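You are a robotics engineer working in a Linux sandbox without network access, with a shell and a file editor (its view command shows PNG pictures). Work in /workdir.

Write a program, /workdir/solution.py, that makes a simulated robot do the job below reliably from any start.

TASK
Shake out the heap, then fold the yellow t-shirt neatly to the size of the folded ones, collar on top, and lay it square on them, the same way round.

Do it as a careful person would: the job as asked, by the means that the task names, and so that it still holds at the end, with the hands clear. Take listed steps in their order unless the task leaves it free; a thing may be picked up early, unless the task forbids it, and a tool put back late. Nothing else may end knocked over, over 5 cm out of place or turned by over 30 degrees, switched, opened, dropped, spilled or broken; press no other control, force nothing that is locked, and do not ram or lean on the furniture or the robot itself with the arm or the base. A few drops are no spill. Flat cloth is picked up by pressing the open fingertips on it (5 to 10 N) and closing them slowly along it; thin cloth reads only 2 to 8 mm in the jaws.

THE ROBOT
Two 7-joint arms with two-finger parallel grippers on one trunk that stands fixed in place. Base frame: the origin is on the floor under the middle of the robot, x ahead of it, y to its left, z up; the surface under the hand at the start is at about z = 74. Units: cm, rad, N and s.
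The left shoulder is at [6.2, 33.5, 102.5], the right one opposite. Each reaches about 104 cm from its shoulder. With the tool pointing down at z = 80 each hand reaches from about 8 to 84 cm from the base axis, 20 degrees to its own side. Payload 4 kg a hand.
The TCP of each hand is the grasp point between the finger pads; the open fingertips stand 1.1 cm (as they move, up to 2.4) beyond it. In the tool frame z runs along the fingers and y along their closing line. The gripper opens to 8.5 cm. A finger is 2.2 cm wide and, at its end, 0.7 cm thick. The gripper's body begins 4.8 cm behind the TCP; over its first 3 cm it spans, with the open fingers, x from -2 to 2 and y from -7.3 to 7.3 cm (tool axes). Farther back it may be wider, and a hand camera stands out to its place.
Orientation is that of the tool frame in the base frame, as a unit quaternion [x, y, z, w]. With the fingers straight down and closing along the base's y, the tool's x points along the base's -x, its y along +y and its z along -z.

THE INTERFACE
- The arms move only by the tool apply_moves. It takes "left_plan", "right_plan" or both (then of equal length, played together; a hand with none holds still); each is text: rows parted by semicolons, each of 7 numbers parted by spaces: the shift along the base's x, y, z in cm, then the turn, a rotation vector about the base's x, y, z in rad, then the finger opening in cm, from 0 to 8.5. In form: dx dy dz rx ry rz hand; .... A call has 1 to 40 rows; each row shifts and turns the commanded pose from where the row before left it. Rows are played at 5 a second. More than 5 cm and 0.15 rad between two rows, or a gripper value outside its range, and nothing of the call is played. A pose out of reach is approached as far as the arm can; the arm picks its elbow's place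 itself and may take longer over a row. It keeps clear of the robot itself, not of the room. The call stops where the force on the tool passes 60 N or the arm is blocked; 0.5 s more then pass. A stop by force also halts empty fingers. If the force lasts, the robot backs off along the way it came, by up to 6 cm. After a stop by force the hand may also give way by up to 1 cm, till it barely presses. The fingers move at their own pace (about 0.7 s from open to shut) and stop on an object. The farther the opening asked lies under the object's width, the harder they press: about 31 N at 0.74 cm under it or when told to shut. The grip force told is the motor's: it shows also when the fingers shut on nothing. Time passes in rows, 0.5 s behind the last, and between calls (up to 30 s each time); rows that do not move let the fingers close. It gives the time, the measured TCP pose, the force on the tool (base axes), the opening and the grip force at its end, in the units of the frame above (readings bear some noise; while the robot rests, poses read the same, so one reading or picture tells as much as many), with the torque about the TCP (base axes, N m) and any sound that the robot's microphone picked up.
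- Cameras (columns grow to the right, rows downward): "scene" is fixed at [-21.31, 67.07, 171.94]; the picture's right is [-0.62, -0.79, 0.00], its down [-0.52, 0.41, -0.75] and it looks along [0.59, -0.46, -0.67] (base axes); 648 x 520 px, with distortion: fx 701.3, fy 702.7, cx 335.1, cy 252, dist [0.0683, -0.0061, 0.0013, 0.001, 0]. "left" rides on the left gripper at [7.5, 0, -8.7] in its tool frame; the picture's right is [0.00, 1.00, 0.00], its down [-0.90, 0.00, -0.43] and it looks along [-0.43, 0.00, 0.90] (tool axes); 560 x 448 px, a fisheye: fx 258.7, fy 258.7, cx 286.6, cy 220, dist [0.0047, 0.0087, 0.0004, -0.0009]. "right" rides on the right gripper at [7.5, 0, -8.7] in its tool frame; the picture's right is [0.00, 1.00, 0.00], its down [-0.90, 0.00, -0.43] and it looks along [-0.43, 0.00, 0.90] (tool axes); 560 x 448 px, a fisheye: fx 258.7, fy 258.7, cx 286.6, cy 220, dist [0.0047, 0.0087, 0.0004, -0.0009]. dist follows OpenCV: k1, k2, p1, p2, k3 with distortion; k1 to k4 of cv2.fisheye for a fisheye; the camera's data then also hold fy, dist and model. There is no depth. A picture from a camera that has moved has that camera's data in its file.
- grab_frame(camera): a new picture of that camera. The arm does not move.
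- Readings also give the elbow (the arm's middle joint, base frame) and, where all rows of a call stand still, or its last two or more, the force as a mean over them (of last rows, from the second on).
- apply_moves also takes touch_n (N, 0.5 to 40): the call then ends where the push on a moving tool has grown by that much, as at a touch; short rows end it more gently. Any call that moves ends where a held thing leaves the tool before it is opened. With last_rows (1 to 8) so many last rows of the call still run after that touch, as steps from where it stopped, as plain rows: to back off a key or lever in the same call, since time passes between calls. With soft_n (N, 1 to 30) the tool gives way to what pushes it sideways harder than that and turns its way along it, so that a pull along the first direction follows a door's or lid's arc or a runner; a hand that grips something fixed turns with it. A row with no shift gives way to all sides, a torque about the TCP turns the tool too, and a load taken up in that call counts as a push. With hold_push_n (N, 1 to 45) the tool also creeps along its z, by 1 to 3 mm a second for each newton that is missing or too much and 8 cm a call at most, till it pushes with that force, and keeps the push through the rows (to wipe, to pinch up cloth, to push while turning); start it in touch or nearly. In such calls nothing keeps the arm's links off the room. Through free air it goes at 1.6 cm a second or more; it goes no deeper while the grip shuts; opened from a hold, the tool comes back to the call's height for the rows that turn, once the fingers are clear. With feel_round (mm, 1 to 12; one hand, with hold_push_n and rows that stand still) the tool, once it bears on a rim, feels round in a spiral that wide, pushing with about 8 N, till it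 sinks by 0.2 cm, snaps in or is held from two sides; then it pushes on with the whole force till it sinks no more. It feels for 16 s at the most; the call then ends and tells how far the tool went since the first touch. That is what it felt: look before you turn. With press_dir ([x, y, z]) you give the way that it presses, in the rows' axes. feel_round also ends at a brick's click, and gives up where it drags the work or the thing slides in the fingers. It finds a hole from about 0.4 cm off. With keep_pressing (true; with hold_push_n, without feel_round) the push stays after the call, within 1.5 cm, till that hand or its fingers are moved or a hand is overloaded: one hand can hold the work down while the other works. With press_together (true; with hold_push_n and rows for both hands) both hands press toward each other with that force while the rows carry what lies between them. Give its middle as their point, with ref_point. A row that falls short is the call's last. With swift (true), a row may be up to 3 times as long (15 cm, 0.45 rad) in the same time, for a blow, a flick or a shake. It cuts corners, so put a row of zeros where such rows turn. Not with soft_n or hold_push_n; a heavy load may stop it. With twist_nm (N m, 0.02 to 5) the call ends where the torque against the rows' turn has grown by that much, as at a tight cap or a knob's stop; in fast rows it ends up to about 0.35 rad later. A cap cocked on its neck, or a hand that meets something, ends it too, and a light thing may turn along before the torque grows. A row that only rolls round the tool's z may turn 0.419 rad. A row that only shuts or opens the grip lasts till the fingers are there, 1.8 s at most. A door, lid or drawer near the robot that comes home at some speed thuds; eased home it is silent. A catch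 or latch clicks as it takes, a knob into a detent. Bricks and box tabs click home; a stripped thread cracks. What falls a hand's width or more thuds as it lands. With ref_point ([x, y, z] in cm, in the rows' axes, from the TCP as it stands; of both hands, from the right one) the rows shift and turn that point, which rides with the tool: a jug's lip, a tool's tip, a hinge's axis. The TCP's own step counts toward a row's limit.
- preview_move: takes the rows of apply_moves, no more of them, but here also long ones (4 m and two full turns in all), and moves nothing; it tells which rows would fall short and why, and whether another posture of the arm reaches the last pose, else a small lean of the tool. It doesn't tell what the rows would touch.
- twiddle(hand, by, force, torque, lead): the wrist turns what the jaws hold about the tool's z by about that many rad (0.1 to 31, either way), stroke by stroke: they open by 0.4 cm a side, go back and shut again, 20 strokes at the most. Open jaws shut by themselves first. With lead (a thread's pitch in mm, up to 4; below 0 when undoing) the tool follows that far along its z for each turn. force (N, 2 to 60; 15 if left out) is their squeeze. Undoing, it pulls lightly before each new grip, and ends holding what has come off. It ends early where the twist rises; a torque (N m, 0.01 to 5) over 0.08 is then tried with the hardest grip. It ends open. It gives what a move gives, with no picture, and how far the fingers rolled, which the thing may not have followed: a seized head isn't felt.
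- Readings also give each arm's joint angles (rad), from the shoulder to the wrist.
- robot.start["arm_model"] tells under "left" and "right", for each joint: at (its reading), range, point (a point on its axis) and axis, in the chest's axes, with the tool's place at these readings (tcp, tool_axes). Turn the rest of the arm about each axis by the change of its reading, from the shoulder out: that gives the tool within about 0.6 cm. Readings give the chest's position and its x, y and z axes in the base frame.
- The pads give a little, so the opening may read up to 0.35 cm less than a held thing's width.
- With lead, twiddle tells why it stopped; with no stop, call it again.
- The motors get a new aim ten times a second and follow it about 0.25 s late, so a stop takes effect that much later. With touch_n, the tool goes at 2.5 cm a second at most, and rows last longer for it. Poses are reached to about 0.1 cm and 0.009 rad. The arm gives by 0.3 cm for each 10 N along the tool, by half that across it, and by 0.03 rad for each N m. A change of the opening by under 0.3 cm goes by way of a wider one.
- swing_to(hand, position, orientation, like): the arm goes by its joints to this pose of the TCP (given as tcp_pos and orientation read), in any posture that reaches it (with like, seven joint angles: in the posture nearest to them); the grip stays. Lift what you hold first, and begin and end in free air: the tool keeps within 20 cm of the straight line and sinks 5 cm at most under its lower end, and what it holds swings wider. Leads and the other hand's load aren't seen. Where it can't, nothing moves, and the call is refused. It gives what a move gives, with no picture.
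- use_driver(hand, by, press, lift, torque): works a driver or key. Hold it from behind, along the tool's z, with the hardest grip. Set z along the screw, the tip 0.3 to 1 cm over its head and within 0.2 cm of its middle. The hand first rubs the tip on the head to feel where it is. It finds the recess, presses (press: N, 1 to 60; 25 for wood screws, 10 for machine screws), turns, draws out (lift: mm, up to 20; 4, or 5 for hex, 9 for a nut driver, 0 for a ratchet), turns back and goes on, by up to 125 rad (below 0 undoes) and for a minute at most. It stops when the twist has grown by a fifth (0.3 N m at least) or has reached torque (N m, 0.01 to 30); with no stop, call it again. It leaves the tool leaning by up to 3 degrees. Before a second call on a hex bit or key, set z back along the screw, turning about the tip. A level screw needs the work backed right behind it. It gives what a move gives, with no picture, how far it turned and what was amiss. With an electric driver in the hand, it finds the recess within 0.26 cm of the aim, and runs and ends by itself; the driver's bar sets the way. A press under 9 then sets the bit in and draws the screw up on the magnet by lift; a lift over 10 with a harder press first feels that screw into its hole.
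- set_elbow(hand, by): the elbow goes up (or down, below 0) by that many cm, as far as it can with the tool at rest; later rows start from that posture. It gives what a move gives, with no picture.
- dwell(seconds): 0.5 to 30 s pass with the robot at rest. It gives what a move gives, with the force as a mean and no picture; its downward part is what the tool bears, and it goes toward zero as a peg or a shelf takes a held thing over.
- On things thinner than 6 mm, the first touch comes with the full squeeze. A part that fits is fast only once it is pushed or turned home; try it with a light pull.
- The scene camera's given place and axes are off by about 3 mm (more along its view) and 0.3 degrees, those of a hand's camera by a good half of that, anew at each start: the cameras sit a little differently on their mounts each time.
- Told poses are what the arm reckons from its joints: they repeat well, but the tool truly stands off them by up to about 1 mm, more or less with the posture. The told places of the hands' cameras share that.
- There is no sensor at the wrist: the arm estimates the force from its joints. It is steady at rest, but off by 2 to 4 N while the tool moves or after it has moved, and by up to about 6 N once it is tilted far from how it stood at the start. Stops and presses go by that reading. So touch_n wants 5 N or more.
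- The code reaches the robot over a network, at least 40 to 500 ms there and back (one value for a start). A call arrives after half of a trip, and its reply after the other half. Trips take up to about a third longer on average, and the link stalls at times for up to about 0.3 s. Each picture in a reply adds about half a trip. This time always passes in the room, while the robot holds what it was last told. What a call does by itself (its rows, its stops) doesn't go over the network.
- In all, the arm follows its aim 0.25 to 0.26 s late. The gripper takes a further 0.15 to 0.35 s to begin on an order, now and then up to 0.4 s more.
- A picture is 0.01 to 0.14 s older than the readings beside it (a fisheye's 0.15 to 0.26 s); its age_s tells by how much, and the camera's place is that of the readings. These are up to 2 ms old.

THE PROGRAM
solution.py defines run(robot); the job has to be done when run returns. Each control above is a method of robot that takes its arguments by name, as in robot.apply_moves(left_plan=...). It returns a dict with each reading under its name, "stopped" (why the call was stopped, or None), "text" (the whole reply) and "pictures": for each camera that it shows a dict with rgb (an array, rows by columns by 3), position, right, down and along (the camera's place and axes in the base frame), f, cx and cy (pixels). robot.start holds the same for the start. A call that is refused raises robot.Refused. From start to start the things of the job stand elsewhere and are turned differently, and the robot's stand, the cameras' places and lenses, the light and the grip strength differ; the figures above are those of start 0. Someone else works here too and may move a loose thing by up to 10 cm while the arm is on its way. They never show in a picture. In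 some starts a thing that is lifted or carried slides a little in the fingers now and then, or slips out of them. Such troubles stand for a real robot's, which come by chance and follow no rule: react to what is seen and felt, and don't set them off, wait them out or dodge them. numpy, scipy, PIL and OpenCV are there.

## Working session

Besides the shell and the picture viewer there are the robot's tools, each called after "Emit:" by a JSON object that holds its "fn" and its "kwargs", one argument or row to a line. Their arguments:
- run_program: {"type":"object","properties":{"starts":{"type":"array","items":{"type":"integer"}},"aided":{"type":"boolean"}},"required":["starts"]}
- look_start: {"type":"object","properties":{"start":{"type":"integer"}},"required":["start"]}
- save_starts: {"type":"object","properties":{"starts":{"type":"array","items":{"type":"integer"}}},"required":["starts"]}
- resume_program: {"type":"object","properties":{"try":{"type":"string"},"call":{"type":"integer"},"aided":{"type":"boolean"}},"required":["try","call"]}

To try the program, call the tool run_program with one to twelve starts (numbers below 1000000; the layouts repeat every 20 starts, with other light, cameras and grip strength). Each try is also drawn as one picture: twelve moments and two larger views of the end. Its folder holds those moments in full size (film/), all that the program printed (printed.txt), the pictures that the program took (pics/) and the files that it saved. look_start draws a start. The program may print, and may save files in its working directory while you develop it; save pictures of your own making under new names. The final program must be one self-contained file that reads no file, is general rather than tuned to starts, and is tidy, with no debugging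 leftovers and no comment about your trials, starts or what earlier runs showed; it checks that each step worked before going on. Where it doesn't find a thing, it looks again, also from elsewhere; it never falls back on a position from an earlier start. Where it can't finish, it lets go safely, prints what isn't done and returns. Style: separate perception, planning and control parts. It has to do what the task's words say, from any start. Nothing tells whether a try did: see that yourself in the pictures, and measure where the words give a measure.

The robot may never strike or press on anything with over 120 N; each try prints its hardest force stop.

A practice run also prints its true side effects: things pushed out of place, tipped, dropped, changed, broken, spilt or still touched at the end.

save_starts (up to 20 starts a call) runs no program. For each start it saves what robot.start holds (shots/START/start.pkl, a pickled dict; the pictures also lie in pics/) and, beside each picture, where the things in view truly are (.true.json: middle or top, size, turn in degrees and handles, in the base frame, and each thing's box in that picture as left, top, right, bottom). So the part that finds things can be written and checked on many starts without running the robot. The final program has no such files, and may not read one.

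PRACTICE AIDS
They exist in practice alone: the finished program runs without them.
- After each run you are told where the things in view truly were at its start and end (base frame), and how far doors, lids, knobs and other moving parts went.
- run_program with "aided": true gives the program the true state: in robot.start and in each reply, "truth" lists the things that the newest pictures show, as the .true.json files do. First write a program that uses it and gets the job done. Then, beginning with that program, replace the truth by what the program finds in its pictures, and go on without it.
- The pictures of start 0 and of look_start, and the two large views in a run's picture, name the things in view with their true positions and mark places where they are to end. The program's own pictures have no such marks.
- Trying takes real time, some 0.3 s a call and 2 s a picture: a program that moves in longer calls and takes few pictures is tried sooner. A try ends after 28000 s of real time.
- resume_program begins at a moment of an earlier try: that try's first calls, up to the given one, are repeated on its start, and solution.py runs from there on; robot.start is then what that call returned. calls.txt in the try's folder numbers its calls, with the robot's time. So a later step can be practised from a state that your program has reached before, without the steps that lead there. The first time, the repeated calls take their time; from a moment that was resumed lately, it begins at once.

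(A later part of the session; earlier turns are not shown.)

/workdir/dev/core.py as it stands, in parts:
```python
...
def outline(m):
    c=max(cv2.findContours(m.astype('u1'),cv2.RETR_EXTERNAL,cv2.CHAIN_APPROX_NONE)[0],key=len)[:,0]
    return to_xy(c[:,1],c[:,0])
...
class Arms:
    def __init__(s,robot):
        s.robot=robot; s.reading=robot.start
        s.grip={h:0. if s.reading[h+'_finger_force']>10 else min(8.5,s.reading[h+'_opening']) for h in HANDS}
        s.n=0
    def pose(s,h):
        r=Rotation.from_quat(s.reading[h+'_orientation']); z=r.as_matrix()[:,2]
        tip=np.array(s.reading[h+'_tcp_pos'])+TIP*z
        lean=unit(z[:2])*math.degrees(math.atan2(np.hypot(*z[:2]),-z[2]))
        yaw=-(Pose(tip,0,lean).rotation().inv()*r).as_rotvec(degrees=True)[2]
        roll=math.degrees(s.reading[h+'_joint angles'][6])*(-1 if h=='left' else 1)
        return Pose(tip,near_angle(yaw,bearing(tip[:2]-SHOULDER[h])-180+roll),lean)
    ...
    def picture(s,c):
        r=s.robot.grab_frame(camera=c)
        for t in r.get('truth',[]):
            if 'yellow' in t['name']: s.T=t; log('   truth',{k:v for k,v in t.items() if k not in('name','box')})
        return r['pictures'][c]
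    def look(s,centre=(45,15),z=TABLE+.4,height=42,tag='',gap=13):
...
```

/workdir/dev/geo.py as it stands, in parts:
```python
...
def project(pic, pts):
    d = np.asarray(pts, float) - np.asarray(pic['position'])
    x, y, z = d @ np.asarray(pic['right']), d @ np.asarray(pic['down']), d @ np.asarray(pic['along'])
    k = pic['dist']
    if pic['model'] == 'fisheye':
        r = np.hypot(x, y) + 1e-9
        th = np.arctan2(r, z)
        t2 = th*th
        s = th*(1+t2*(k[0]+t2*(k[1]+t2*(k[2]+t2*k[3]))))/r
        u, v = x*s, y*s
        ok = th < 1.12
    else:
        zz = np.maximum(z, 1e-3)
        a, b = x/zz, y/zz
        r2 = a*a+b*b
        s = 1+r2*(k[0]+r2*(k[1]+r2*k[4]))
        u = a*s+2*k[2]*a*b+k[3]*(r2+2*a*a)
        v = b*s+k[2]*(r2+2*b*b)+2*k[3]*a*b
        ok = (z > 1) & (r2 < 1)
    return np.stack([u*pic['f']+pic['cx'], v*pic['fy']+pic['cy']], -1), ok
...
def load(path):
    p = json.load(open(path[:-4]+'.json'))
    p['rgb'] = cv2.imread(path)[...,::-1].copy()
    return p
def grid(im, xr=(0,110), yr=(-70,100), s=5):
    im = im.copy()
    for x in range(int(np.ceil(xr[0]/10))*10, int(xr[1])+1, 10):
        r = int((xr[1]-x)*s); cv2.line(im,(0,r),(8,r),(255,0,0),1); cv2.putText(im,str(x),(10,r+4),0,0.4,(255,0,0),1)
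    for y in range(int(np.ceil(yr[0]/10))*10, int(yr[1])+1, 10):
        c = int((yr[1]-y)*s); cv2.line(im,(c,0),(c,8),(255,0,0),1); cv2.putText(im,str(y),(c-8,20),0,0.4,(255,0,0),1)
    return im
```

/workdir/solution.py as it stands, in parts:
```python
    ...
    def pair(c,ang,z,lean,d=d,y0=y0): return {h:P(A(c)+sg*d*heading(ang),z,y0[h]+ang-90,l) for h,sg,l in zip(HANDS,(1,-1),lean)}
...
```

```bash
cd /workdir; cat > dev/sol.py <<'E'
"""Shake out a crumpled t-shirt, fold it and lay it on the pile of folded ones.

Units are cm, N and degrees; positions are in the robot's base frame.
"""
import itertools
import math
from dataclasses import dataclass, field, replace

import cv2
import numpy as np
from scipy.optimize import least_squares
from scipy.spatial.transform import Rotation

OPT = {}
HANDS = ('left', 'right')
SIDE = {'left': 1, 'right': -1}
TABLE = 74.0


def note(*a):
    pass


# ------------------------------------------------------------------ geometry

def unit(v):
    return np.asarray(v, float) / max(np.linalg.norm(v), 1e-9)


def heading(degrees):
    return np.array([math.cos(math.radians(degrees)), math.sin(math.radians(degrees))])


def bearing(v):
    return math.degrees(math.atan2(v[1], v[0]))


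def perp(v):
    return np.array([-v[1], v[0]])


def nearest_angle(angle, to, period=360):
    return angle + period * round((to - angle) / period)


@dataclass
class Frame:
    """Plane coordinates on a garment: u across it, v from the collar towards the hem."""
    origin: np.ndarray
    angle: float

    @property
    def v(self):
        return heading(self.angle)

    @property
    def u(self):
        return perp(self.v)

    def world(self, uv):
        uv = np.asarray(uv, float)
        return self.origin + uv[..., :1] * self.u + uv[..., 1:] * self.v

    def local(self, xy):
        offset = np.asarray(xy) - self.origin
        return np.stack([offset @ self.u, offset @ self.v], -1)


# ---------------------------------------------------------------- perception

PX = 5                                   # pixels per cm in the views from above
X_RANGE, Y_RANGE = (14, 86), (-56, 66)


def to_xy(row, col):
    return np.stack([X_RANGE[1] - (np.asarray(row) + 0.5) / PX,
                     Y_RANGE[1] - (np.asarray(col) + 0.5) / PX], -1)


def to_pixel(xy):
    xy = np.asarray(xy, float)
    return np.stack([(Y_RANGE[1] - xy[..., 1]) * PX - 0.5, (X_RANGE[1] - xy[..., 0]) * PX - 0.5], -1)


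GRID = to_xy(*np.mgrid[:(X_RANGE[1] - X_RANGE[0]) * PX, :(Y_RANGE[1] - Y_RANGE[0]) * PX])

BODY_HALF, SHIRT_LENGTH = 14.3, 39.0
HALF_OUTLINE = [(0, 0.9), (5, 0), (11.7, 4.7), (22, 11), (18, 16), (BODY_HALF, 16), (BODY_HALF, SHIRT_LENGTH)]
SHIRT_OUTLINE = np.array(HALF_OUTLINE + [(-u, v) for u, v in HALF_OUTLINE[:0:-1]])


def project(picture, points):
    """Pixels of base-frame points in a hand camera's fisheye picture."""
    offset = points - picture['position']
    x, y, z = (offset @ np.asarray(picture[axis]) for axis in ('right', 'down', 'along'))
    radius = np.hypot(x, y) + 1e-9
    angle = np.arctan2(radius, z)
    scale = angle * np.polyval([*picture['dist'][3::-1], 1.0], angle ** 2) / radius
    pixels = np.stack([x * scale * picture['f'] + picture['cx'], y * scale * picture['fy'] + picture['cy']], -1)
    pixels[angle > 1.1] = -10
    return pixels.astype('f4')


def from_above(picture, z, grid=GRID):
    """The picture redrawn as a map of the level plane at height z."""
    pixels = project(picture, np.dstack([grid, np.broadcast_to(z, grid.shape[:2])]))
    return cv2.remap(picture['rgb'], pixels, None, cv2.INTER_LINEAR)


def disc(radius):
    return cv2.getStructuringElement(cv2.MORPH_ELLIPSE, (2 * radius + 1, 2 * radius + 1))


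def contours(mask):
    return cv2.findContours(mask.astype('u1'), cv2.RETR_EXTERNAL, cv2.CHAIN_APPROX_NONE)[0]


def largest_patch(mask):
    patch = np.zeros(mask.shape, 'u1')
    if mask.any():
        cv2.drawContours(patch, [max(contours(mask), key=cv2.contourArea)], -1, 1, -1)
    return patch > 0


def outline_of(mask):
    points = max(contours(mask), key=len)[:, 0]
    return to_xy(points[:, 1], points[:, 0])


def sample(image, xy):
    pixels = to_pixel(xy).reshape(1, -1, 2).astype('f4')
    return cv2.remap(image.astype('f4'), pixels, None, cv2.INTER_LINEAR)[0].reshape(np.shape(xy)[:-1])


def classify(view):
    """Masks of yellow cloth and of the red print; colours are taken relative to the mat's."""
    red, green, blue = np.moveaxis(cv2.GaussianBlur(view, (0, 0), 0.8).astype('f4') + 4, -1, 0)
    warm, cool = np.log(red / green), np.log(blue / green)
    mat = (green > 70) & (warm < -0.05) & (cool < 0.03)
    warm, cool = warm - np.median(warm[mat]), cool - np.median(cool[mat])
    yellow = (warm - cool > 0.4) & (cool < -0.15) & (warm > 0.06) & (red > 35)
    glaring = (green > 240) & (red > 0.94 * green) & (np.minimum(red, green) - blue > 25)
    return yellow | glaring, (warm > 0.62) & (cool > -0.3) & (red > 70)


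def shirt_mask(view):
    yellow, red = classify(view)
    mask = cv2.morphologyEx((yellow & (GRID[..., 0] > 21.3)).astype('u1'), cv2.MORPH_OPEN, disc(1))
    mask |= red & (cv2.dilate(mask, disc(10)) > 0)
    return largest_patch(cv2.morphologyEx(mask, cv2.MORPH_CLOSE, disc(2))), red


class Sight:
    """The shirt as both hand cameras see it from above."""

    def __init__(self, pictures, z):
        self.pictures = pictures
        self.views = [from_above(picture, z) for picture in pictures]
        masks, reds = zip(*map(shirt_mask, self.views))
        self.mask = largest_patch(np.all(masks, 0))
        self.area = self.mask.sum() / PX ** 2
        self.print_area = max((red & mask).sum() for red, mask in zip(reds, masks)) / PX ** 2
        self.points = GRID[self.mask]
        self.outline = outline_of(self.mask) if self.area else self.points


def best_placement(mask, shapes):
    """Frame at which weighted polygons (u, v) cover the mask best, and the cover's weight in cm^2."""
    scale, half = 2, 60
    small = cv2.resize(mask.astype('f4'), None, fx=scale / PX, fy=scale / PX, interpolation=cv2.INTER_AREA)
    small = cv2.copyMakeBorder(small, half, half, half, half, cv2.BORDER_CONSTANT)
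    middle = np.array([0, shapes[0][0][:, 1].mean()])
    best, best_score = None, -np.inf
    for angle in range(0, 360, 3):
        frame = Frame(np.zeros(2), angle)
        kernel = np.zeros((2 * half + 1, 2 * half + 1), 'f4')
        for polygon, weight in shapes:
            corners = half - frame.world(polygon - middle)[:, ::-1] * scale
            cv2.fillPoly(kernel, [np.round(corners * 16).astype('i4')], weight, shift=4)
        _, score, _, (col, row) = cv2.minMaxLoc(cv2.matchTemplate(small, kernel, cv2.TM_CCORR))
        if score > best_score:
            centre = np.array([X_RANGE[1] - (row + 0.5) / scale, Y_RANGE[1] - (col + 0.5) / scale])
            best, best_score = Frame(centre - frame.world(middle), angle), score
    return best, best_score / scale ** 2


def rectangle(u0, u1, v0, v1):
    return np.array([(u0, v0), (u1, v0), (u1, v1), (u0, v1)], float)


def find_hem(sight):
    """Frame at the middle of the hem, and which share of the lower body's edge lies in place."""
    w = BODY_HALF
    frame, _ = best_placement(sight.mask, [(rectangle(-w - 2.5, w + 2.5, -17, 2.5), -1.0),
                                           (rectangle(-w, w, -17, 0), 1.0),
                                           (rectangle(-w + 2.5, w - 2.5, -17, -2.5), 0.05)])
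    edge = [(u, 0) for u in np.arange(-w, w, 0.5)] + [(s * w, -v) for s in (1, -1) for v in np.arange(0, 17, 0.5)]
    gaps = np.linalg.norm(frame.world(edge)[:, None] - sight.outline, axis=2).min(1)
    return frame, np.mean(gaps < 1.3)


def find_flat_shirt(sight):
    """Frame at the top of the collar, and the overlap of the mask with a flat shirt there."""
    frame, _ = best_placement(sight.mask, [(SHIRT_OUTLINE, 1.0)])
    for _ in range(3):
        u, v = frame.local(sight.outline).T
        sides = [(abs(u - s * BODY_HALF) < 2.5) & (v > 19) & (v < 34) for s in (1, -1)]
        collar = (abs(u) < 7) & (v < 15)
        if min(on.sum() for on in (*sides, collar)) < 30:
            break
        slope, offset = np.mean([np.polyfit(v[on], u[on], 1) for on in sides], 0)
        frame = Frame(frame.world([offset, np.percentile(v[collar], 8)]), frame.angle + math.degrees(math.atan(slope)))
    ideal = np.zeros(sight.mask.shape, 'u1')
    cv2.fillPoly(ideal, [np.round(to_pixel(frame.world(SHIRT_OUTLINE))).astype('i4')], 1)
    return frame, (sight.mask & (ideal > 0)).sum() / (sight.mask | (ideal > 0)).sum()


def find_box(outline, angle, span=12):
    """The rectangle that follows an outline best: a frame at its middle, and its width and length."""
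    fits = []
    for turn in np.arange(angle - span, angle + span + 0.1, 0.5):
        frame = Frame(np.zeros(2), turn)
        points = frame.local(outline)
        edges = np.r_[np.percentile(points, 8, 0), np.percentile(points, 92, 0)]
        for _ in range(3):
            gaps = np.abs(np.tile(points, 2) - edges)
            for i in np.unique(gaps.argmin(1)):
                edges[i] = np.median(points[gaps.argmin(1) == i, i % 2])
        box = Frame(frame.world((edges[:2] + edges[2:]) / 2), turn)
        fits.append((np.minimum(gaps.min(1), 1.0).mean(), box, edges[2:] - edges[:2]))
    return min(fits, key=lambda fit: fit[0])[1:]


@dataclass
class Corner:
    point: np.ndarray
    outward: np.ndarray
    bluntness: float                     # share of a disc around it that is cloth


def find_corners(sight, radius=4.0):
    """Where the outline juts out, sharpest first."""
    kernel = disc(int(radius * PX)).astype('f4')
    cover = sample(cv2.filter2D(sight.mask.astype('f4'), -1, kernel / kernel.sum()), sight.outline)
    corners = []
    for i in np.argsort(cover):
        point = sight.outline[i]
        if cover[i] < 0.46 and all(np.linalg.norm(point - other.point) > 6 for other in corners):
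            near = sight.points[np.linalg.norm(sight.points - point, axis=1) < radius]
            corners.append(Corner(point, unit(point - near.mean(0)), cover[i]))
    return corners


# ------------------------------------------------------------------ planning

def finger_reach(opening):
    """How far the fingertips stand beyond the TCP; they swing out as they close."""
    return math.sqrt(5.715 ** 2 - (opening / 2 - 0.5) ** 2) - 3.21


TIP = finger_reach(0)
UPPER_ARM, FOREARM, HAND_LENGTH = 42.1, 31.4, 33.4
SHOULDER = {hand: np.array([6.2, 33.3 * SIDE[hand], 102.5]) for hand in HANDS}


@dataclass
class Pose:
    """Place of the shut fingertips, the hand's turn about the vertical, and the way the fingers lean."""
    tip: np.ndarray
    yaw: float
    lean: np.ndarray = (0.0, 0.0)

    def __post_init__(self):
        self.tip, self.lean = np.array(self.tip, float), np.array(self.lean, float)

    def axes(self):
        tilt = cv2.Rodrigues(np.radians([self.lean[1], -self.lean[0], 0.0]))[0]
        c, s = heading(self.yaw)
        return tilt @ np.array([[-c, -s, 0], [-s, c, 0], [0, 0, -1]])

    def tcp(self):
        return self.tip - TIP * self.axes()[:, 2]

    def shifted(self, xy=(0, 0), z=0.0):
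        return replace(self, tip=self.tip + [*xy, z])

    def towards(self, other, share):
        return Pose(self.tip + share * (other.tip - self.tip), self.yaw + share * (other.yaw - self.yaw),
                    self.lean + share * (other.lean - self.lean))


def middle_yaw(hand, xy):
    """The yaw at which the wrist can roll equally far both ways."""
    return bearing(np.asarray(xy)[:2] - SHOULDER[hand][:2]) - 180


# Balls that fill a hand: place in the tool's axes from the fingertips, and radius.
HAND_BALLS = np.array([(0, 0, -2, 1.5), (0, 3, -7.5, 3), (0, -3, -7.5, 3), (0, 0, -13, 4.5), (0, 0, -20, 4.5),
                       (0, 0, -27, 4.5), (7.5, 0, -11, 3), (6, 0, -19, 3.5)])


def arm_shape(hand, pose):
    """Balls (x, y, z, radius) along an arm with its elbow up, and how far it is beyond its limits."""
    axes, shoulder = pose.axes(), SHOULDER[hand]
    wrist = pose.tip - HAND_LENGTH * axes[:, 2]
    span = np.linalg.norm(wrist - shoulder)
    along = (wrist - shoulder) / span
    inner = min((UPPER_ARM ** 2 - FOREARM ** 2 + span ** 2) / (2 * span), UPPER_ARM)
    elbow = shoulder + inner * along + math.sqrt(UPPER_ARM ** 2 - inner ** 2) * unit([0, 0, 1] - along[2] * along)
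    bend = math.degrees(math.acos(np.clip(unit(wrist - elbow) @ axes[:, 2], -1, 1)))
    forearm = np.c_[np.linspace(elbow, wrist, 6), np.full(6, 9.5)]
    forearm[-1, 3] = 6.5
    balls = np.c_[pose.tip + HAND_BALLS[:, :3] @ axes.T, HAND_BALLS[:, 3]]
    roll = abs(pose.yaw - middle_yaw(hand, wrist))
    excess = [span - 68, 30 - span, (bend - 102) / 3, (roll - 140) / 5, TABLE + 2 - (balls[1:, 2] - balls[1:, 3]).min()]
    return np.vstack([balls, forearm]), np.maximum(excess, 0)


def strain(poses):
    """Terms that are zero while the poses are well within reach and the arms well apart."""
    balls, terms = zip(*(arm_shape(hand, pose) for hand, pose in poses.items()))
    terms = list(terms)
    if len(balls) == 2:
        a, b = balls
        gaps = np.linalg.norm(a[:, None, :3] - b[:, :3], axis=2) - a[:, None, 3] - b[:, 3]
        terms.append([0.7 * np.linalg.norm(np.maximum(5 - gaps, 0))])
    return np.concatenate(terms)


def eased(poses, level=False):
    """The poses with the hands leant as little as reach and clearance ask for, and the strain left.

    With level, a hand only leans about its closing line, so that both fingertips touch down together.
    """
    ways = {hand: heading(pose.yaw)[None] if level else np.eye(2) for hand, pose in poses.items()}

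    def leant(amounts):
        return {hand: replace(pose, lean=pose.lean + amount @ ways[hand])
                for (hand, pose), amount in zip(poses.items(), np.split(amounts, len(poses)))}

    start = np.zeros(sum(map(len, ways.values())))
    if not strain(poses).any():
        return poses, 0.0
    fit = least_squares(lambda amounts: np.r_[strain(leant(amounts)), amounts / 18], start,
                        x_scale=10.0, diff_step=None, ftol=1e-3, max_nfev=25)
    return leant(fit.x), float(np.linalg.norm(fit.fun))


@dataclass
class Grasp:
    """A pinch: the point between the open fingers, their closing line, and how the hand slides as they shut."""
    point: np.ndarray
    closing: np.ndarray
    opening: float = 3.0
    slide: float = 0.0


def edge_grasp(point, outward, bite=2.2, opening=3.0):
    """One finger stands just outside an edge, the other bite cm inside it."""
    return Grasp(point + (opening / 2 - bite) * outward, outward, opening, -0.9)


def corner_grasp(corner, turn=0):
    return Grasp(corner.point - 1.6 * corner.outward, heading(bearing(corner.outward) + turn), 4.0, 0.0)


def grasp_poses(grasps, turn=0.0):
    """Least strained poses for the grasps, with room for the wrists to turn on by so much."""
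    options = []
    for flips in itertools.product((0, 180), repeat=len(grasps)):
        poses = {}
        for (hand, grasp), flip in zip(grasps.items(), flips):
            yaw = nearest_angle(bearing(grasp.closing) - 90 + flip, middle_yaw(hand, grasp.point) - turn / 2)
            poses[hand] = Pose([*grasp.point, TABLE], yaw)
        poses, cost = eased(poses, level=True)
        for hand, pose in poses.items():
            roll = pose.yaw - middle_yaw(hand, pose.tip)
            cost += (max(abs(roll), abs(roll + turn)) / 130) ** 4
        options.append((cost, poses))
    return min(options, key=lambda option: option[0])


def pair_poses(start, middle, direction, span, z, lean=(0, 0)):
    """Both hands span apart about a middle, the left one in that direction; the wrists turn along."""
    turn = direction - nearest_angle(bearing(start['left'].tip - start['right'].tip), 90)
    return {hand: Pose([*(middle + SIDE[hand] * span / 2 * heading(direction)), z], start[hand].yaw + turn, lean)
            for hand in HANDS}


# ------------------------------------------------------------------- control

class Setback(Exception):
    """A step didn't work; the hands have to let go and look again."""


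class Arms:
    def __init__(self, robot):
        self.robot, self.reading = robot, robot.start
        self.grip = {hand: min(8.5, max(0.0, self.reading[hand + '_opening'])) for hand in HANDS}

    def pose(self, hand):
        axes = Rotation.from_quat(self.reading[hand + '_orientation']).as_matrix()
        tip = self.reading[hand + '_tcp_pos'] + TIP * axes[:, 2]
        lean = unit(axes[:2, 2]) * math.degrees(math.acos(np.clip(-axes[2, 2], -1, 1)))
        yaw = -bearing(Pose(tip, 0, lean).axes().T @ axes[:, 0])
        roll = -SIDE[hand] * math.degrees(self.reading[hand + '_joint angles'][6])
        return Pose(tip, nearest_angle(yaw, middle_yaw(hand, tip) + roll), lean)

    def poses(self, hands=HANDS):
        return {hand: self.pose(hand) for hand in hands}

    def play(self, rows, **options):
        plans = {hand + '_plan': '; '.join(' '.join(f'{value:.4f}' for value in row) for row in plan)
                 for hand, plan in rows.items()}
        self.reading = self.robot.apply_moves(**plans, **options)
        self.grip.update({hand: plan[-1][6] for hand, plan in rows.items()})
        return self.reading['stopped']

    def follow(self, path, step=4.8, grip=None, **options):
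        """Move through a list of {hand: pose}; step is the length of a row."""
        if step > 5:
            options['swift'] = True
        turn = 17 if step > 5 else 8
        chain = [self.poses(path[0])]
        for goal in path:
            start = chain[-1]
            count = max(max(np.linalg.norm(goal[h].tcp() - start[h].tcp()) / step,
                            math.hypot(goal[h].yaw - start[h].yaw, *(goal[h].lean - start[h].lean)) / turn) for h in goal)
            count = max(1, math.ceil(count))
            chain += [{h: start[h].towards(goal[h], (i + 1) / count) for h in goal} for i in range(count)]
        rows = {hand: [[*(b[hand].tcp() - a[hand].tcp()),
                        *Rotation.from_matrix(b[hand].axes() @ a[hand].axes().T).as_rotvec(),
                        self.grip[hand] if grip is None else grip] for a, b in zip(chain, chain[1:])]
                for hand in path[0]}
        for first in range(0, len(chain) - 1, 40):
            if self.play({hand: plan[first:first + 40] for hand, plan in rows.items()}, **options):
                break
        return max(np.linalg.norm(self.pose(hand).tip - goal.tip) for hand, goal in path[-1].items())

    def move(self, path, tolerance=1.5, **options):
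        miss = self.follow(path, **options)
        if miss > tolerance:
            raise Setback(f'the arms stopped {miss:.0f} cm short: {self.reading["stopped"]}')

    def holds(self, hand):
        return self.reading[hand + '_opening'] > 0.08

    def check_hold(self, hands):
        if not all(map(self.holds, hands)):
            raise Setback('the cloth is not in the fingers')

    def pinch(self, grasps, poses, thickness=0.2):
        """Press the open fingertips on the cloth and shut them along it."""
        def above(height):
            return {hand: pose.shifted(z=height + thickness + finger_reach(grasps[hand].opening) - TIP
                                       + 1.1 * math.sin(math.radians(np.linalg.norm(pose.lean))))
                    for hand, pose in poses.items()}

        opening = max(grasp.opening for grasp in grasps.values())
        self.move([above(13)], step=11, grip=opening)
        self.move([above(0.5)], step=3.5)
        self.play({hand: [[0, 0, 0, 0, 0, 0, opening]] * 4 for hand in grasps}, hold_push_n=7)
        rows = {}
        for hand, grasp in grasps.items():
            widths = np.linspace(opening, 0, 4)
            sideways = [0.25, -0.25, 0.0] if abs(grasp.slide) < 0.6 else [0, 0, 0]
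            sink = np.clip((7 - self.reading[hand + '_force'][2]) * 0.03, -0.2, 0.2)
            rows[hand] = [[*(grasp.slide / 3 * grasp.closing + wiggle * perp(grasp.closing)),
                           finger_reach(b) - finger_reach(a) - sink * (a == opening), 0, 0, 0, b]
                          for a, b, wiggle in zip(widths, widths[1:], sideways)] + [[0] * 7]
        self.play(rows)

    def let_go(self, hands, away=(0, 0), opening=3.0, rise=11.0):
        self.play({hand: [[0, 0, 0.2, 0, 0, 0, opening]] + [[0, 0, 0, 0, 0, 0, opening]] * 2 for hand in hands})
        poses = self.poses(hands)
        self.follow([{hand: pose.shifted(away, z) for hand, pose in poses.items()} for z in (0.8, rise)])

    def shake(self, hands, stroke, times=2):
        there, back = [*stroke, 0, 0, 0, 0], [*-np.asarray(stroke), 0, 0, 0, 0]
        self.play({hand: [there, back, [0] * 7] * times for hand in hands}, swift=True)

    def look(self, centre=(46, 16), height=44.0, z=TABLE + 0.4):
        poses = {hand: Pose([centre[0] + 2, centre[1] + 14 * SIDE[hand], TABLE + height], -180) for hand in HANDS}
        poses = eased(poses)[0]
        now = self.poses()
        halfway = eased({hand: now[hand].towards(poses[hand], 0.5) for hand in HANDS})[0]
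        self.move([halfway, poses], step=11, grip=8.5)
        return Sight([self.robot.grab_frame(camera=hand)['pictures'][hand] for hand in HANDS], z)


# ----------------------------------------------------------------------- job

def ease_path(path):
    return [eased(poses)[0] for poses in path]


def by_side(first, second):
    """Share two things with a point between the hands."""
    return dict(zip(HANDS, sorted((first, second), key=lambda thing: -thing.point @ heading(100))))


def hang_by_one(arms, corner):
    """Lift the shirt by one corner, shake it and draw it out along the table."""
    hand = 'left' if corner.point[1] > 8 else 'right'
    grasps = {hand: corner_grasp(corner)}
    other = HANDS[hand == 'left']
    arms.move([{other: Pose([40, 45 * SIDE[other] + 5, 112], -180)}], step=11)
    arms.pinch(grasps, grasp_poses(grasps)[1], thickness=0.8)
    yaw = arms.pose(hand).yaw
    start, end = ([46, -2], [46, 42]) if hand == 'left' else ([42, 34], [46, -3])
    arms.move(ease_path([{hand: Pose([*corner.point, 100], yaw)}, {hand: Pose([44, 15, 128], yaw)}]), tolerance=4)
    arms.check_hold([hand])
    arms.shake([hand], (0, 0, -13))
    arms.move(ease_path([{hand: Pose([*start, 123], yaw)}, {hand: Pose([*(np.add(start, end) / 2), 99], yaw)},
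                         {hand: Pose([*end, 76], yaw)}]), tolerance=4)
    arms.let_go([hand], opening=4)


def hang_by_two(arms, corners):
    """Lift the shirt by two corners, stretch and shake it, and draw it out towards the robot."""
    direction = nearest_angle(bearing(corners['left'].point - corners['right'].point), 90)
    options = []
    for turns in itertools.product((0, 90), repeat=2):
        grasps = {hand: corner_grasp(corners[hand], turn) for hand, turn in zip(HANDS, turns)}
        cost, poses = grasp_poses(grasps, 95 - direction)
        options.append((cost + 0.3 * np.count_nonzero(turns), grasps, poses))
    cost, grasps, poses = min(options, key=lambda option: option[0])
    note('two', cost)
    arms.pinch(grasps, poses, thickness=0.5)
    start = arms.poses()
    middle, span = (start['left'].tip + start['right'].tip)[:2] / 2, np.linalg.norm(start['left'].tip - start['right'].tip)
    centre = np.array([48, 17])
    arms.move(ease_path([pair_poses(start, middle, direction, span - 1, 90),
                         pair_poses(start, (middle + centre) / 2, (direction + 95) / 2, span - 1, 108),
                         pair_poses(start, centre, 95, span - 1, 119)]), tolerance=4)
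    arms.check_hold(HANDS)
    wide = {hand: pose.shifted(SIDE[hand] * max(47 - span, 2) / 2 * heading(95)) for hand, pose in arms.poses().items()}
    arms.follow([wide], step=1.0, touch_n=5)
    span = np.linalg.norm(arms.pose('left').tip - arms.pose('right').tip) - 2.5
    note('span', span + 2.5)
    arms.move(ease_path([pair_poses(start, centre, 95, span, 119)]), tolerance=4)
    arms.shake(HANDS, (0, 0, -12))
    arms.check_hold(HANDS)
    arms.move(ease_path([pair_poses(start, np.array([x, 17]), 95, span, z) for x, z in ((66, 113), (49, 95), (31, 76))]),
              tolerance=4)
    arms.let_go(HANDS, opening=4)
    return Frame(np.array([31, 17]), 5)


def lay_by_hem(arms, sight, hem, face_up):
    """Lift the shirt by the corners of its hem and lay it on its face, the hem to the right."""
    local = hem.local(sight.outline)
    grasps = []
    for s in (1, -1):
        u, v = local[np.argmax(local @ [s, 1] - 100 * (np.linalg.norm(local - [s * BODY_HALF, 0], axis=1) > 5))]
        if OPT.get('hem', 0) == 0:
            grasps.append(edge_grasp(hem.world([u, v - 1.3]), s * hem.u, OPT.get('bite', 2.2)))
        else:
            grasps.append(edge_grasp(hem.world([u - s * 1.3, v]), hem.v, OPT.get('bite', 2.2)))
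    grasps = by_side(*grasps)
    direction = nearest_angle(bearing(grasps['left'].point - grasps['right'].point), 90)
    left_on_u = (grasps['left'].point - hem.origin) @ hem.u > 0
    final = 0 if left_on_u != face_up else 180
    cost, poses = grasp_poses(grasps, final - direction)
    note('hem', cost, direction, final)
    arms.pinch(grasps, poses)
    start = arms.poses()
    middle, span = (start['left'].tip + start['right'].tip)[:2] / 2, np.linalg.norm(start['left'].tip - start['right'].tip)
    over = np.array([45, 33])
    lift = [pair_poses(start, middle + share * (over - middle), direction + turn * (final - direction), span, z)
            for share, turn, z in ((0.15, 0, 90), (0.4, 0.1, 108), (0.6, 0.4, 117), (0.8, 0.7, 118), (1, 1, 118))]
    arms.move(ease_path(lift), tolerance=4)
    arms.check_hold(HANDS)
    arms.shake(HANDS, (0, 0, -6), 1)
    lay = [pair_poses(start, np.array([45, y]), final, span, z) for y, z in ((36, 115), (23, 102), (10, 88), (2, 79), (-3, 75))]
    arms.move(ease_path(lay), tolerance=2)
    arms.check_hold(HANDS)
    arms.let_go(HANDS, away=(0, -1.5))


def recover(arms):
    holding = [hand for hand in HANDS if arms.grip[hand] == 0 and arms.holds(hand)]
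    if holding:
        poses = arms.poses(holding)
        arms.follow(ease_path([{hand: pose.shifted(z=min(0, 80 - pose.tip[2])) for hand, pose in poses.items()}]))
    arms.let_go(HANDS, opening=5)


def spread(arms, rounds=7):
    held = None
    for step in range(rounds):
        try:
            sight = arms.look()
            corners = find_corners(sight)
            hem, fit = find_hem(sight)
            shirt, overlap = find_flat_shirt(sight)
            note('see', round(sight.area), 'print', sight.print_area, 'hem', round(fit, 2), 'flat', round(overlap, 2), shirt)
            face_up = sight.print_area > 2
            if overlap > 0.85 and not face_up and abs(nearest_angle(shirt.angle, -90) + 90) < 8:
                return sight, shirt
            length = max(np.linalg.norm(a.point - b.point) for a in corners for b in corners)
            if fit > 0.75:
                lay_by_hem(arms, sight, hem, face_up)
                held = None
            elif length < 28:
                hang_by_one(arms, corners[0])
                held = None
            else:
                pairs = [(a, b) for a, b in itertools.combinations(corners, 2) if np.linalg.norm(a.point - b.point) > 18]

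                def merit(pair):
                    depth = [held.local(corner.point)[1] for corner in pair] if held else [0, 0]
                    return (np.linalg.norm(pair[0].point - pair[1].point) * (0.3 if held else 1) + 0.8 * max(depth)
                            - 60 * (pair[0].bluntness + pair[1].bluntness))
                held = hang_by_two(arms, by_side(*max(pairs, key=merit)))
        except Setback as setback:
            note('setback', setback)
            recover(arms)
    return arms.look(), None
E
cat > dev/harness.py <<'E'
import sys, os, time, inspect, pickle
import numpy as np, cv2
sys.path.insert(0,'/workdir/dev')
import sol
LOG=open('log.txt','a'); T0=time.time()
def log(*a): print(f'[{time.time()-T0:5.0f}]',*a,file=LOG,flush=True)
sol.note=lambda *a: log('>>>',*a)
np.set_printoptions(precision=1,suppress=True)
START=int(os.getcwd().split('start')[-1].split('_')[0]) if 'start' in os.getcwd() else -1
class Proxy:
    def __init__(s,r): s.r=r; s.start=r.start; s.Refused=r.Refused; s.n=0; s.truth=r.start.get('truth')
    def __getattr__(s,name):
        def call(**kw):
            l=getattr(s.r,name)(**kw); s.n+=1
            if name=='grab_frame':
                if 'truth' in l: s.truth=l['truth']
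                for t in l.get('truth',[]):
                    if 'yellow' in t['name'] and kw['camera']=='left': log('   truth',{k:v for k,v in t.items() if k not in('name','box')})
                return l
            who='/'.join(f.function for f in inspect.stack()[1:6] if f.function not in('play','follow','move','run','<module>','call'))[:34]
            hs=[h for h in sol.HANDS if h+'_plan' in kw] or sol.HANDS
            a=sol.Arms.__new__(sol.Arms); a.reading=l
            d=[]
            if 'left_tcp_pos' in l:
              for h in hs:
                p=a.pose(h); d.append(f"{h[0]}:{p.tip} y{p.yaw:.0f} ln{p.lean.round().astype(int)} F{np.array(l[h+'_force']).round().astype(int)} o{l[h+'_opening']} g{l[h+'_finger_force']:.0f} e{np.array(l[h+'_elbow']).round().astype(int)}")
            log(f"#{s.n} t={l.get('t',0):.1f} {who}",*d,('STOP '+l['stopped']) if l['stopped'] else '')
            extra=[x for x in l['text'].split('\n') if not x.startswith(('t:','left_','right_','chest','left joints','right joints','stops so far'))]
            if extra and not l['stopped']: log('   TEXT',extra)
            return l
        return call
N=[0]
_init=sol.Sight.__init__
def init(s,pictures,z,*a,**k):
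    _init(s,pictures,z,*a,**k)
    pickle.dump((pictures,z),open(f'sight{N[0]:02d}.pkl','wb'))
    c,r=sol.to_pixel(s.points.mean(0) if s.area else [46,16]).astype(int)
    vs=[v.copy() for v in s.views]
    cv2.drawContours(vs[1],sol.contours(s.mask),-1,(255,0,255),1)
    cv2.imwrite(f'top{N[0]:02d}.png',np.hstack([np.pad(v,((200,200),(200,200),(0,0)))[r+70:r+330,c+70:c+330] for v in vs])[...,::-1]); log('sight',N[0]); N[0]+=1
sol.Sight.__init__=init
E
cat > dev/mont.py <<'E'
import cv2, numpy as np, glob, sys, re
def key(f): return [int(x) for x in re.findall(r'\d+',f)]
def tile(f,half=0,size=None,crop=0):
    im=cv2.imread(f)
    if half is not None: w=im.shape[1]//2; im=im[:,half*w:(half+1)*w].copy()
    if crop: im=im[crop:-crop,crop:-crop].copy()
    if size: im=cv2.resize(im,(size,size),interpolation=cv2.INTER_AREA if size<im.shape[0] else cv2.INTER_CUBIC)
    cv2.putText(im,re.search(r'start(\d+)',f)[1]+' '+f.split('/')[-1][3:-4],(3,12),0,0.4,(0,0,255),1); return im
def mont(pats,cols=6,out='/tmp/a.png',**kw):
    ims=[tile(f,**kw) for p in pats for f in sorted(glob.glob(p),key=key)]
    while len(ims)%cols: ims.append(ims[0]*0)
    cv2.imwrite(out,np.vstack([np.hstack(ims[i:i+cols]) for i in range(0,len(ims),cols)]))
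def table(run,sel=slice(None),out='/tmp/a.png',only=None,**kw):
    ds=[d for d in sorted(glob.glob(f'/workdir/runs/{run}*'),key=key) if only is None or key(d)[1] in only]
    cols=[[tile(f,**kw) for f in sorted(glob.glob(d+'/top*.png'))[sel]] for d in ds]; cols=[c for c in cols if c]
    n=max(map(len,cols)); z=cols[0][0]*0
    cv2.imwrite(out,np.hstack([np.vstack(c+[z]*(n-len(c))) for c in cols]))
E
cd /tmp; cat > /tmp/t.py <<'E'
import sys,glob,time; sys.path.insert(0,'/workdir/dev')
import numpy as np
from sol import *
import geo
np.set_printoptions(precision=1,suppress=True)
for d in ['003_start2','003_start1','004_start5','004_start17','005_start2','005_start0','005_start17']:
    L=sorted(glob.glob(f'/workdir/runs/{d}/pics/*_left.png'))[1:3];R=sorted(glob.glob(f'/workdir/runs/{d}/pics/*_right.png'))[1:3]
    for l,r in zip(L,R):
        t=time.time(); s=Sight([geo.load(l),geo.load(r)],74.4); h=find_hem(s); f=find_flat_shirt(s); c=find_corners(s)
        print(d,round(s.area),s.print_area,h,f,len(c),round(time.time()-t,2))
for L,R in [([31,5,82],[57,5,82]),([58,35,115],[32,35,115]),([32,35,115],[58,35,115]),([50,-3,74],[37,-3,74]),([50,30,75],[37,30,75]),([22,23,74],[30,-4,74]),([48,30,118],[48,2,118]),([66,38,113],[66,-4,113])]:
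    t=time.time(); p,c=eased({'left':Pose(L,-180),'right':Pose(R,-180)}); print(L,R,p['left'].lean,p['right'].lean,round(c,2),round(time.time()-t,3))
E
python3 /tmp/t.py
```

```text
003_start2 911 16.24 (Frame(origin=array([54. , 20.4]), angle=357), np.float64(1.0)) (Frame(origin=array([25.8, 21.3]), angle=-0.9147970966871629), np.float64(0.5838665238022348)) 5 0.28
003_start1 502 0.0 (Frame(origin=array([37.7, 38.3]), angle=168), np.float64(0.7380952380952381)) (Frame(origin=array([40.6, 21.5]), angle=72), np.float64(0.4322068965517241)) 6 0.28
003_start1 485 0.0 (Frame(origin=array([41. , 18.8]), angle=180), np.float64(0.6984126984126984)) (Frame(origin=array([58.5, 32.4]), angle=240), np.float64(0.41801186534216334)) 6 0.28
004_start5 933 15.92 (Frame(origin=array([54.4, 14.1]), angle=351), np.float64(1.0)) (Frame(origin=array([25.3, 17. ]), angle=356.22524582914696), np.float64(0.6013608778274996)) 7 0.28
004_start5 1105 0.0 (Frame(origin=array([44.8, -5. ]), angle=270), np.float64(1.0)) (Frame(origin=array([44.9, 33.1]), angle=269.5336796118554), np.float64(0.9443223946176026)) 7 0.28
004_start17 1026 12.76 (Frame(origin=array([54.5, 14.2]), angle=0), np.float64(1.0)) (Frame(origin=array([21.5, 14.4]), angle=-0.27335037531867123), np.float64(0.7225358776218263)) 9 0.28
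004_start17 1103 0.0 (Frame(origin=array([45.6, 38.5]), angle=87), np.float64(0.9603174603174603)) (Frame(origin=array([44.1,  0.9]), angle=88.03514801904927), np.float64(0.9105839416058394)) 7 0.28
005_start2 1065 15.2 (Frame(origin=array([55. , 14.4]), angle=357), np.float64(1.0)) (Frame(origin=array([21.1, 16.5]), angle=-4.2142074092944615), np.float64(0.7734452279906825)) 9 0.28
005_start2 915 0.0 (Frame(origin=array([42.1,  2.1]), angle=261), np.float64(0.753968253968254)) (Frame(origin=array([42.4, 34.8]), angle=272.86295380067907), np.float64(0.7841226106423282)) 7 0.28
005_start0 433 6.32 (Frame(origin=array([43.6, 42.9]), angle=99), np.float64(0.753968253968254)) (Frame(origin=array([22.3, 31.8]), angle=0), np.float64(0.3746754820173769)) 6 0.27
005_start0 434 6.36 (Frame(origin=array([43.6, 42.9]), angle=99), np.float64(0.753968253968254)) (Frame(origin=array([26.3, 22.2]), angle=27), np.float64(0.37476231633535007)) 6 0.27
005_start17 922 17.92 (Frame(origin=array([55. , 14.2]), angle=0), np.float64(1.0)) (Frame(origin=array([26.5, 14.4]), angle=-0.13500471782944956), np.float64(0.5780225782957028)) 7 0.28
005_start17 455 0.0 (Frame(origin=array([24.2, 19.7]), angle=147), np.float64(0.5793650793650794)) (Frame(origin=array([14.4,  3.4]), angle=36), np.float64(0.4178814026069396)) 5 0.28
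[31, 5, 82] [57, 5, 82] [ 3.  -3.9] [-1.9  3.2] 0.35 0.007
[58, 35, 115] [32, 35, 115] [13.4 -9. ] [ 0.3 35.3] 2.17 0.012
[32, 35, 115] [58, 35, 115] [0. 0.] [31.1 41. ] 2.87 0.006
[50, -3, 74] [37, -3, 74] [-15.   -4.2] [15.1  3.9] 1.26 0.006
[50, 30, 75] [37, 30, 75] [-13.9  -1.9] [16.6  0.3] 1.24 0.011
[22, 23, 74] [30, -4, 74] [-16.1  10.1] [0.  0.3] 1.06 0.005
[48, 30, 118] [48, 2, 118] [ 2.6 -0.2] [8.8 7.4] 0.66 0.006
[66, 38, 113] [66, -4, 113] [12.6  1. ] [19.8  9.7] 1.42 0.006
```

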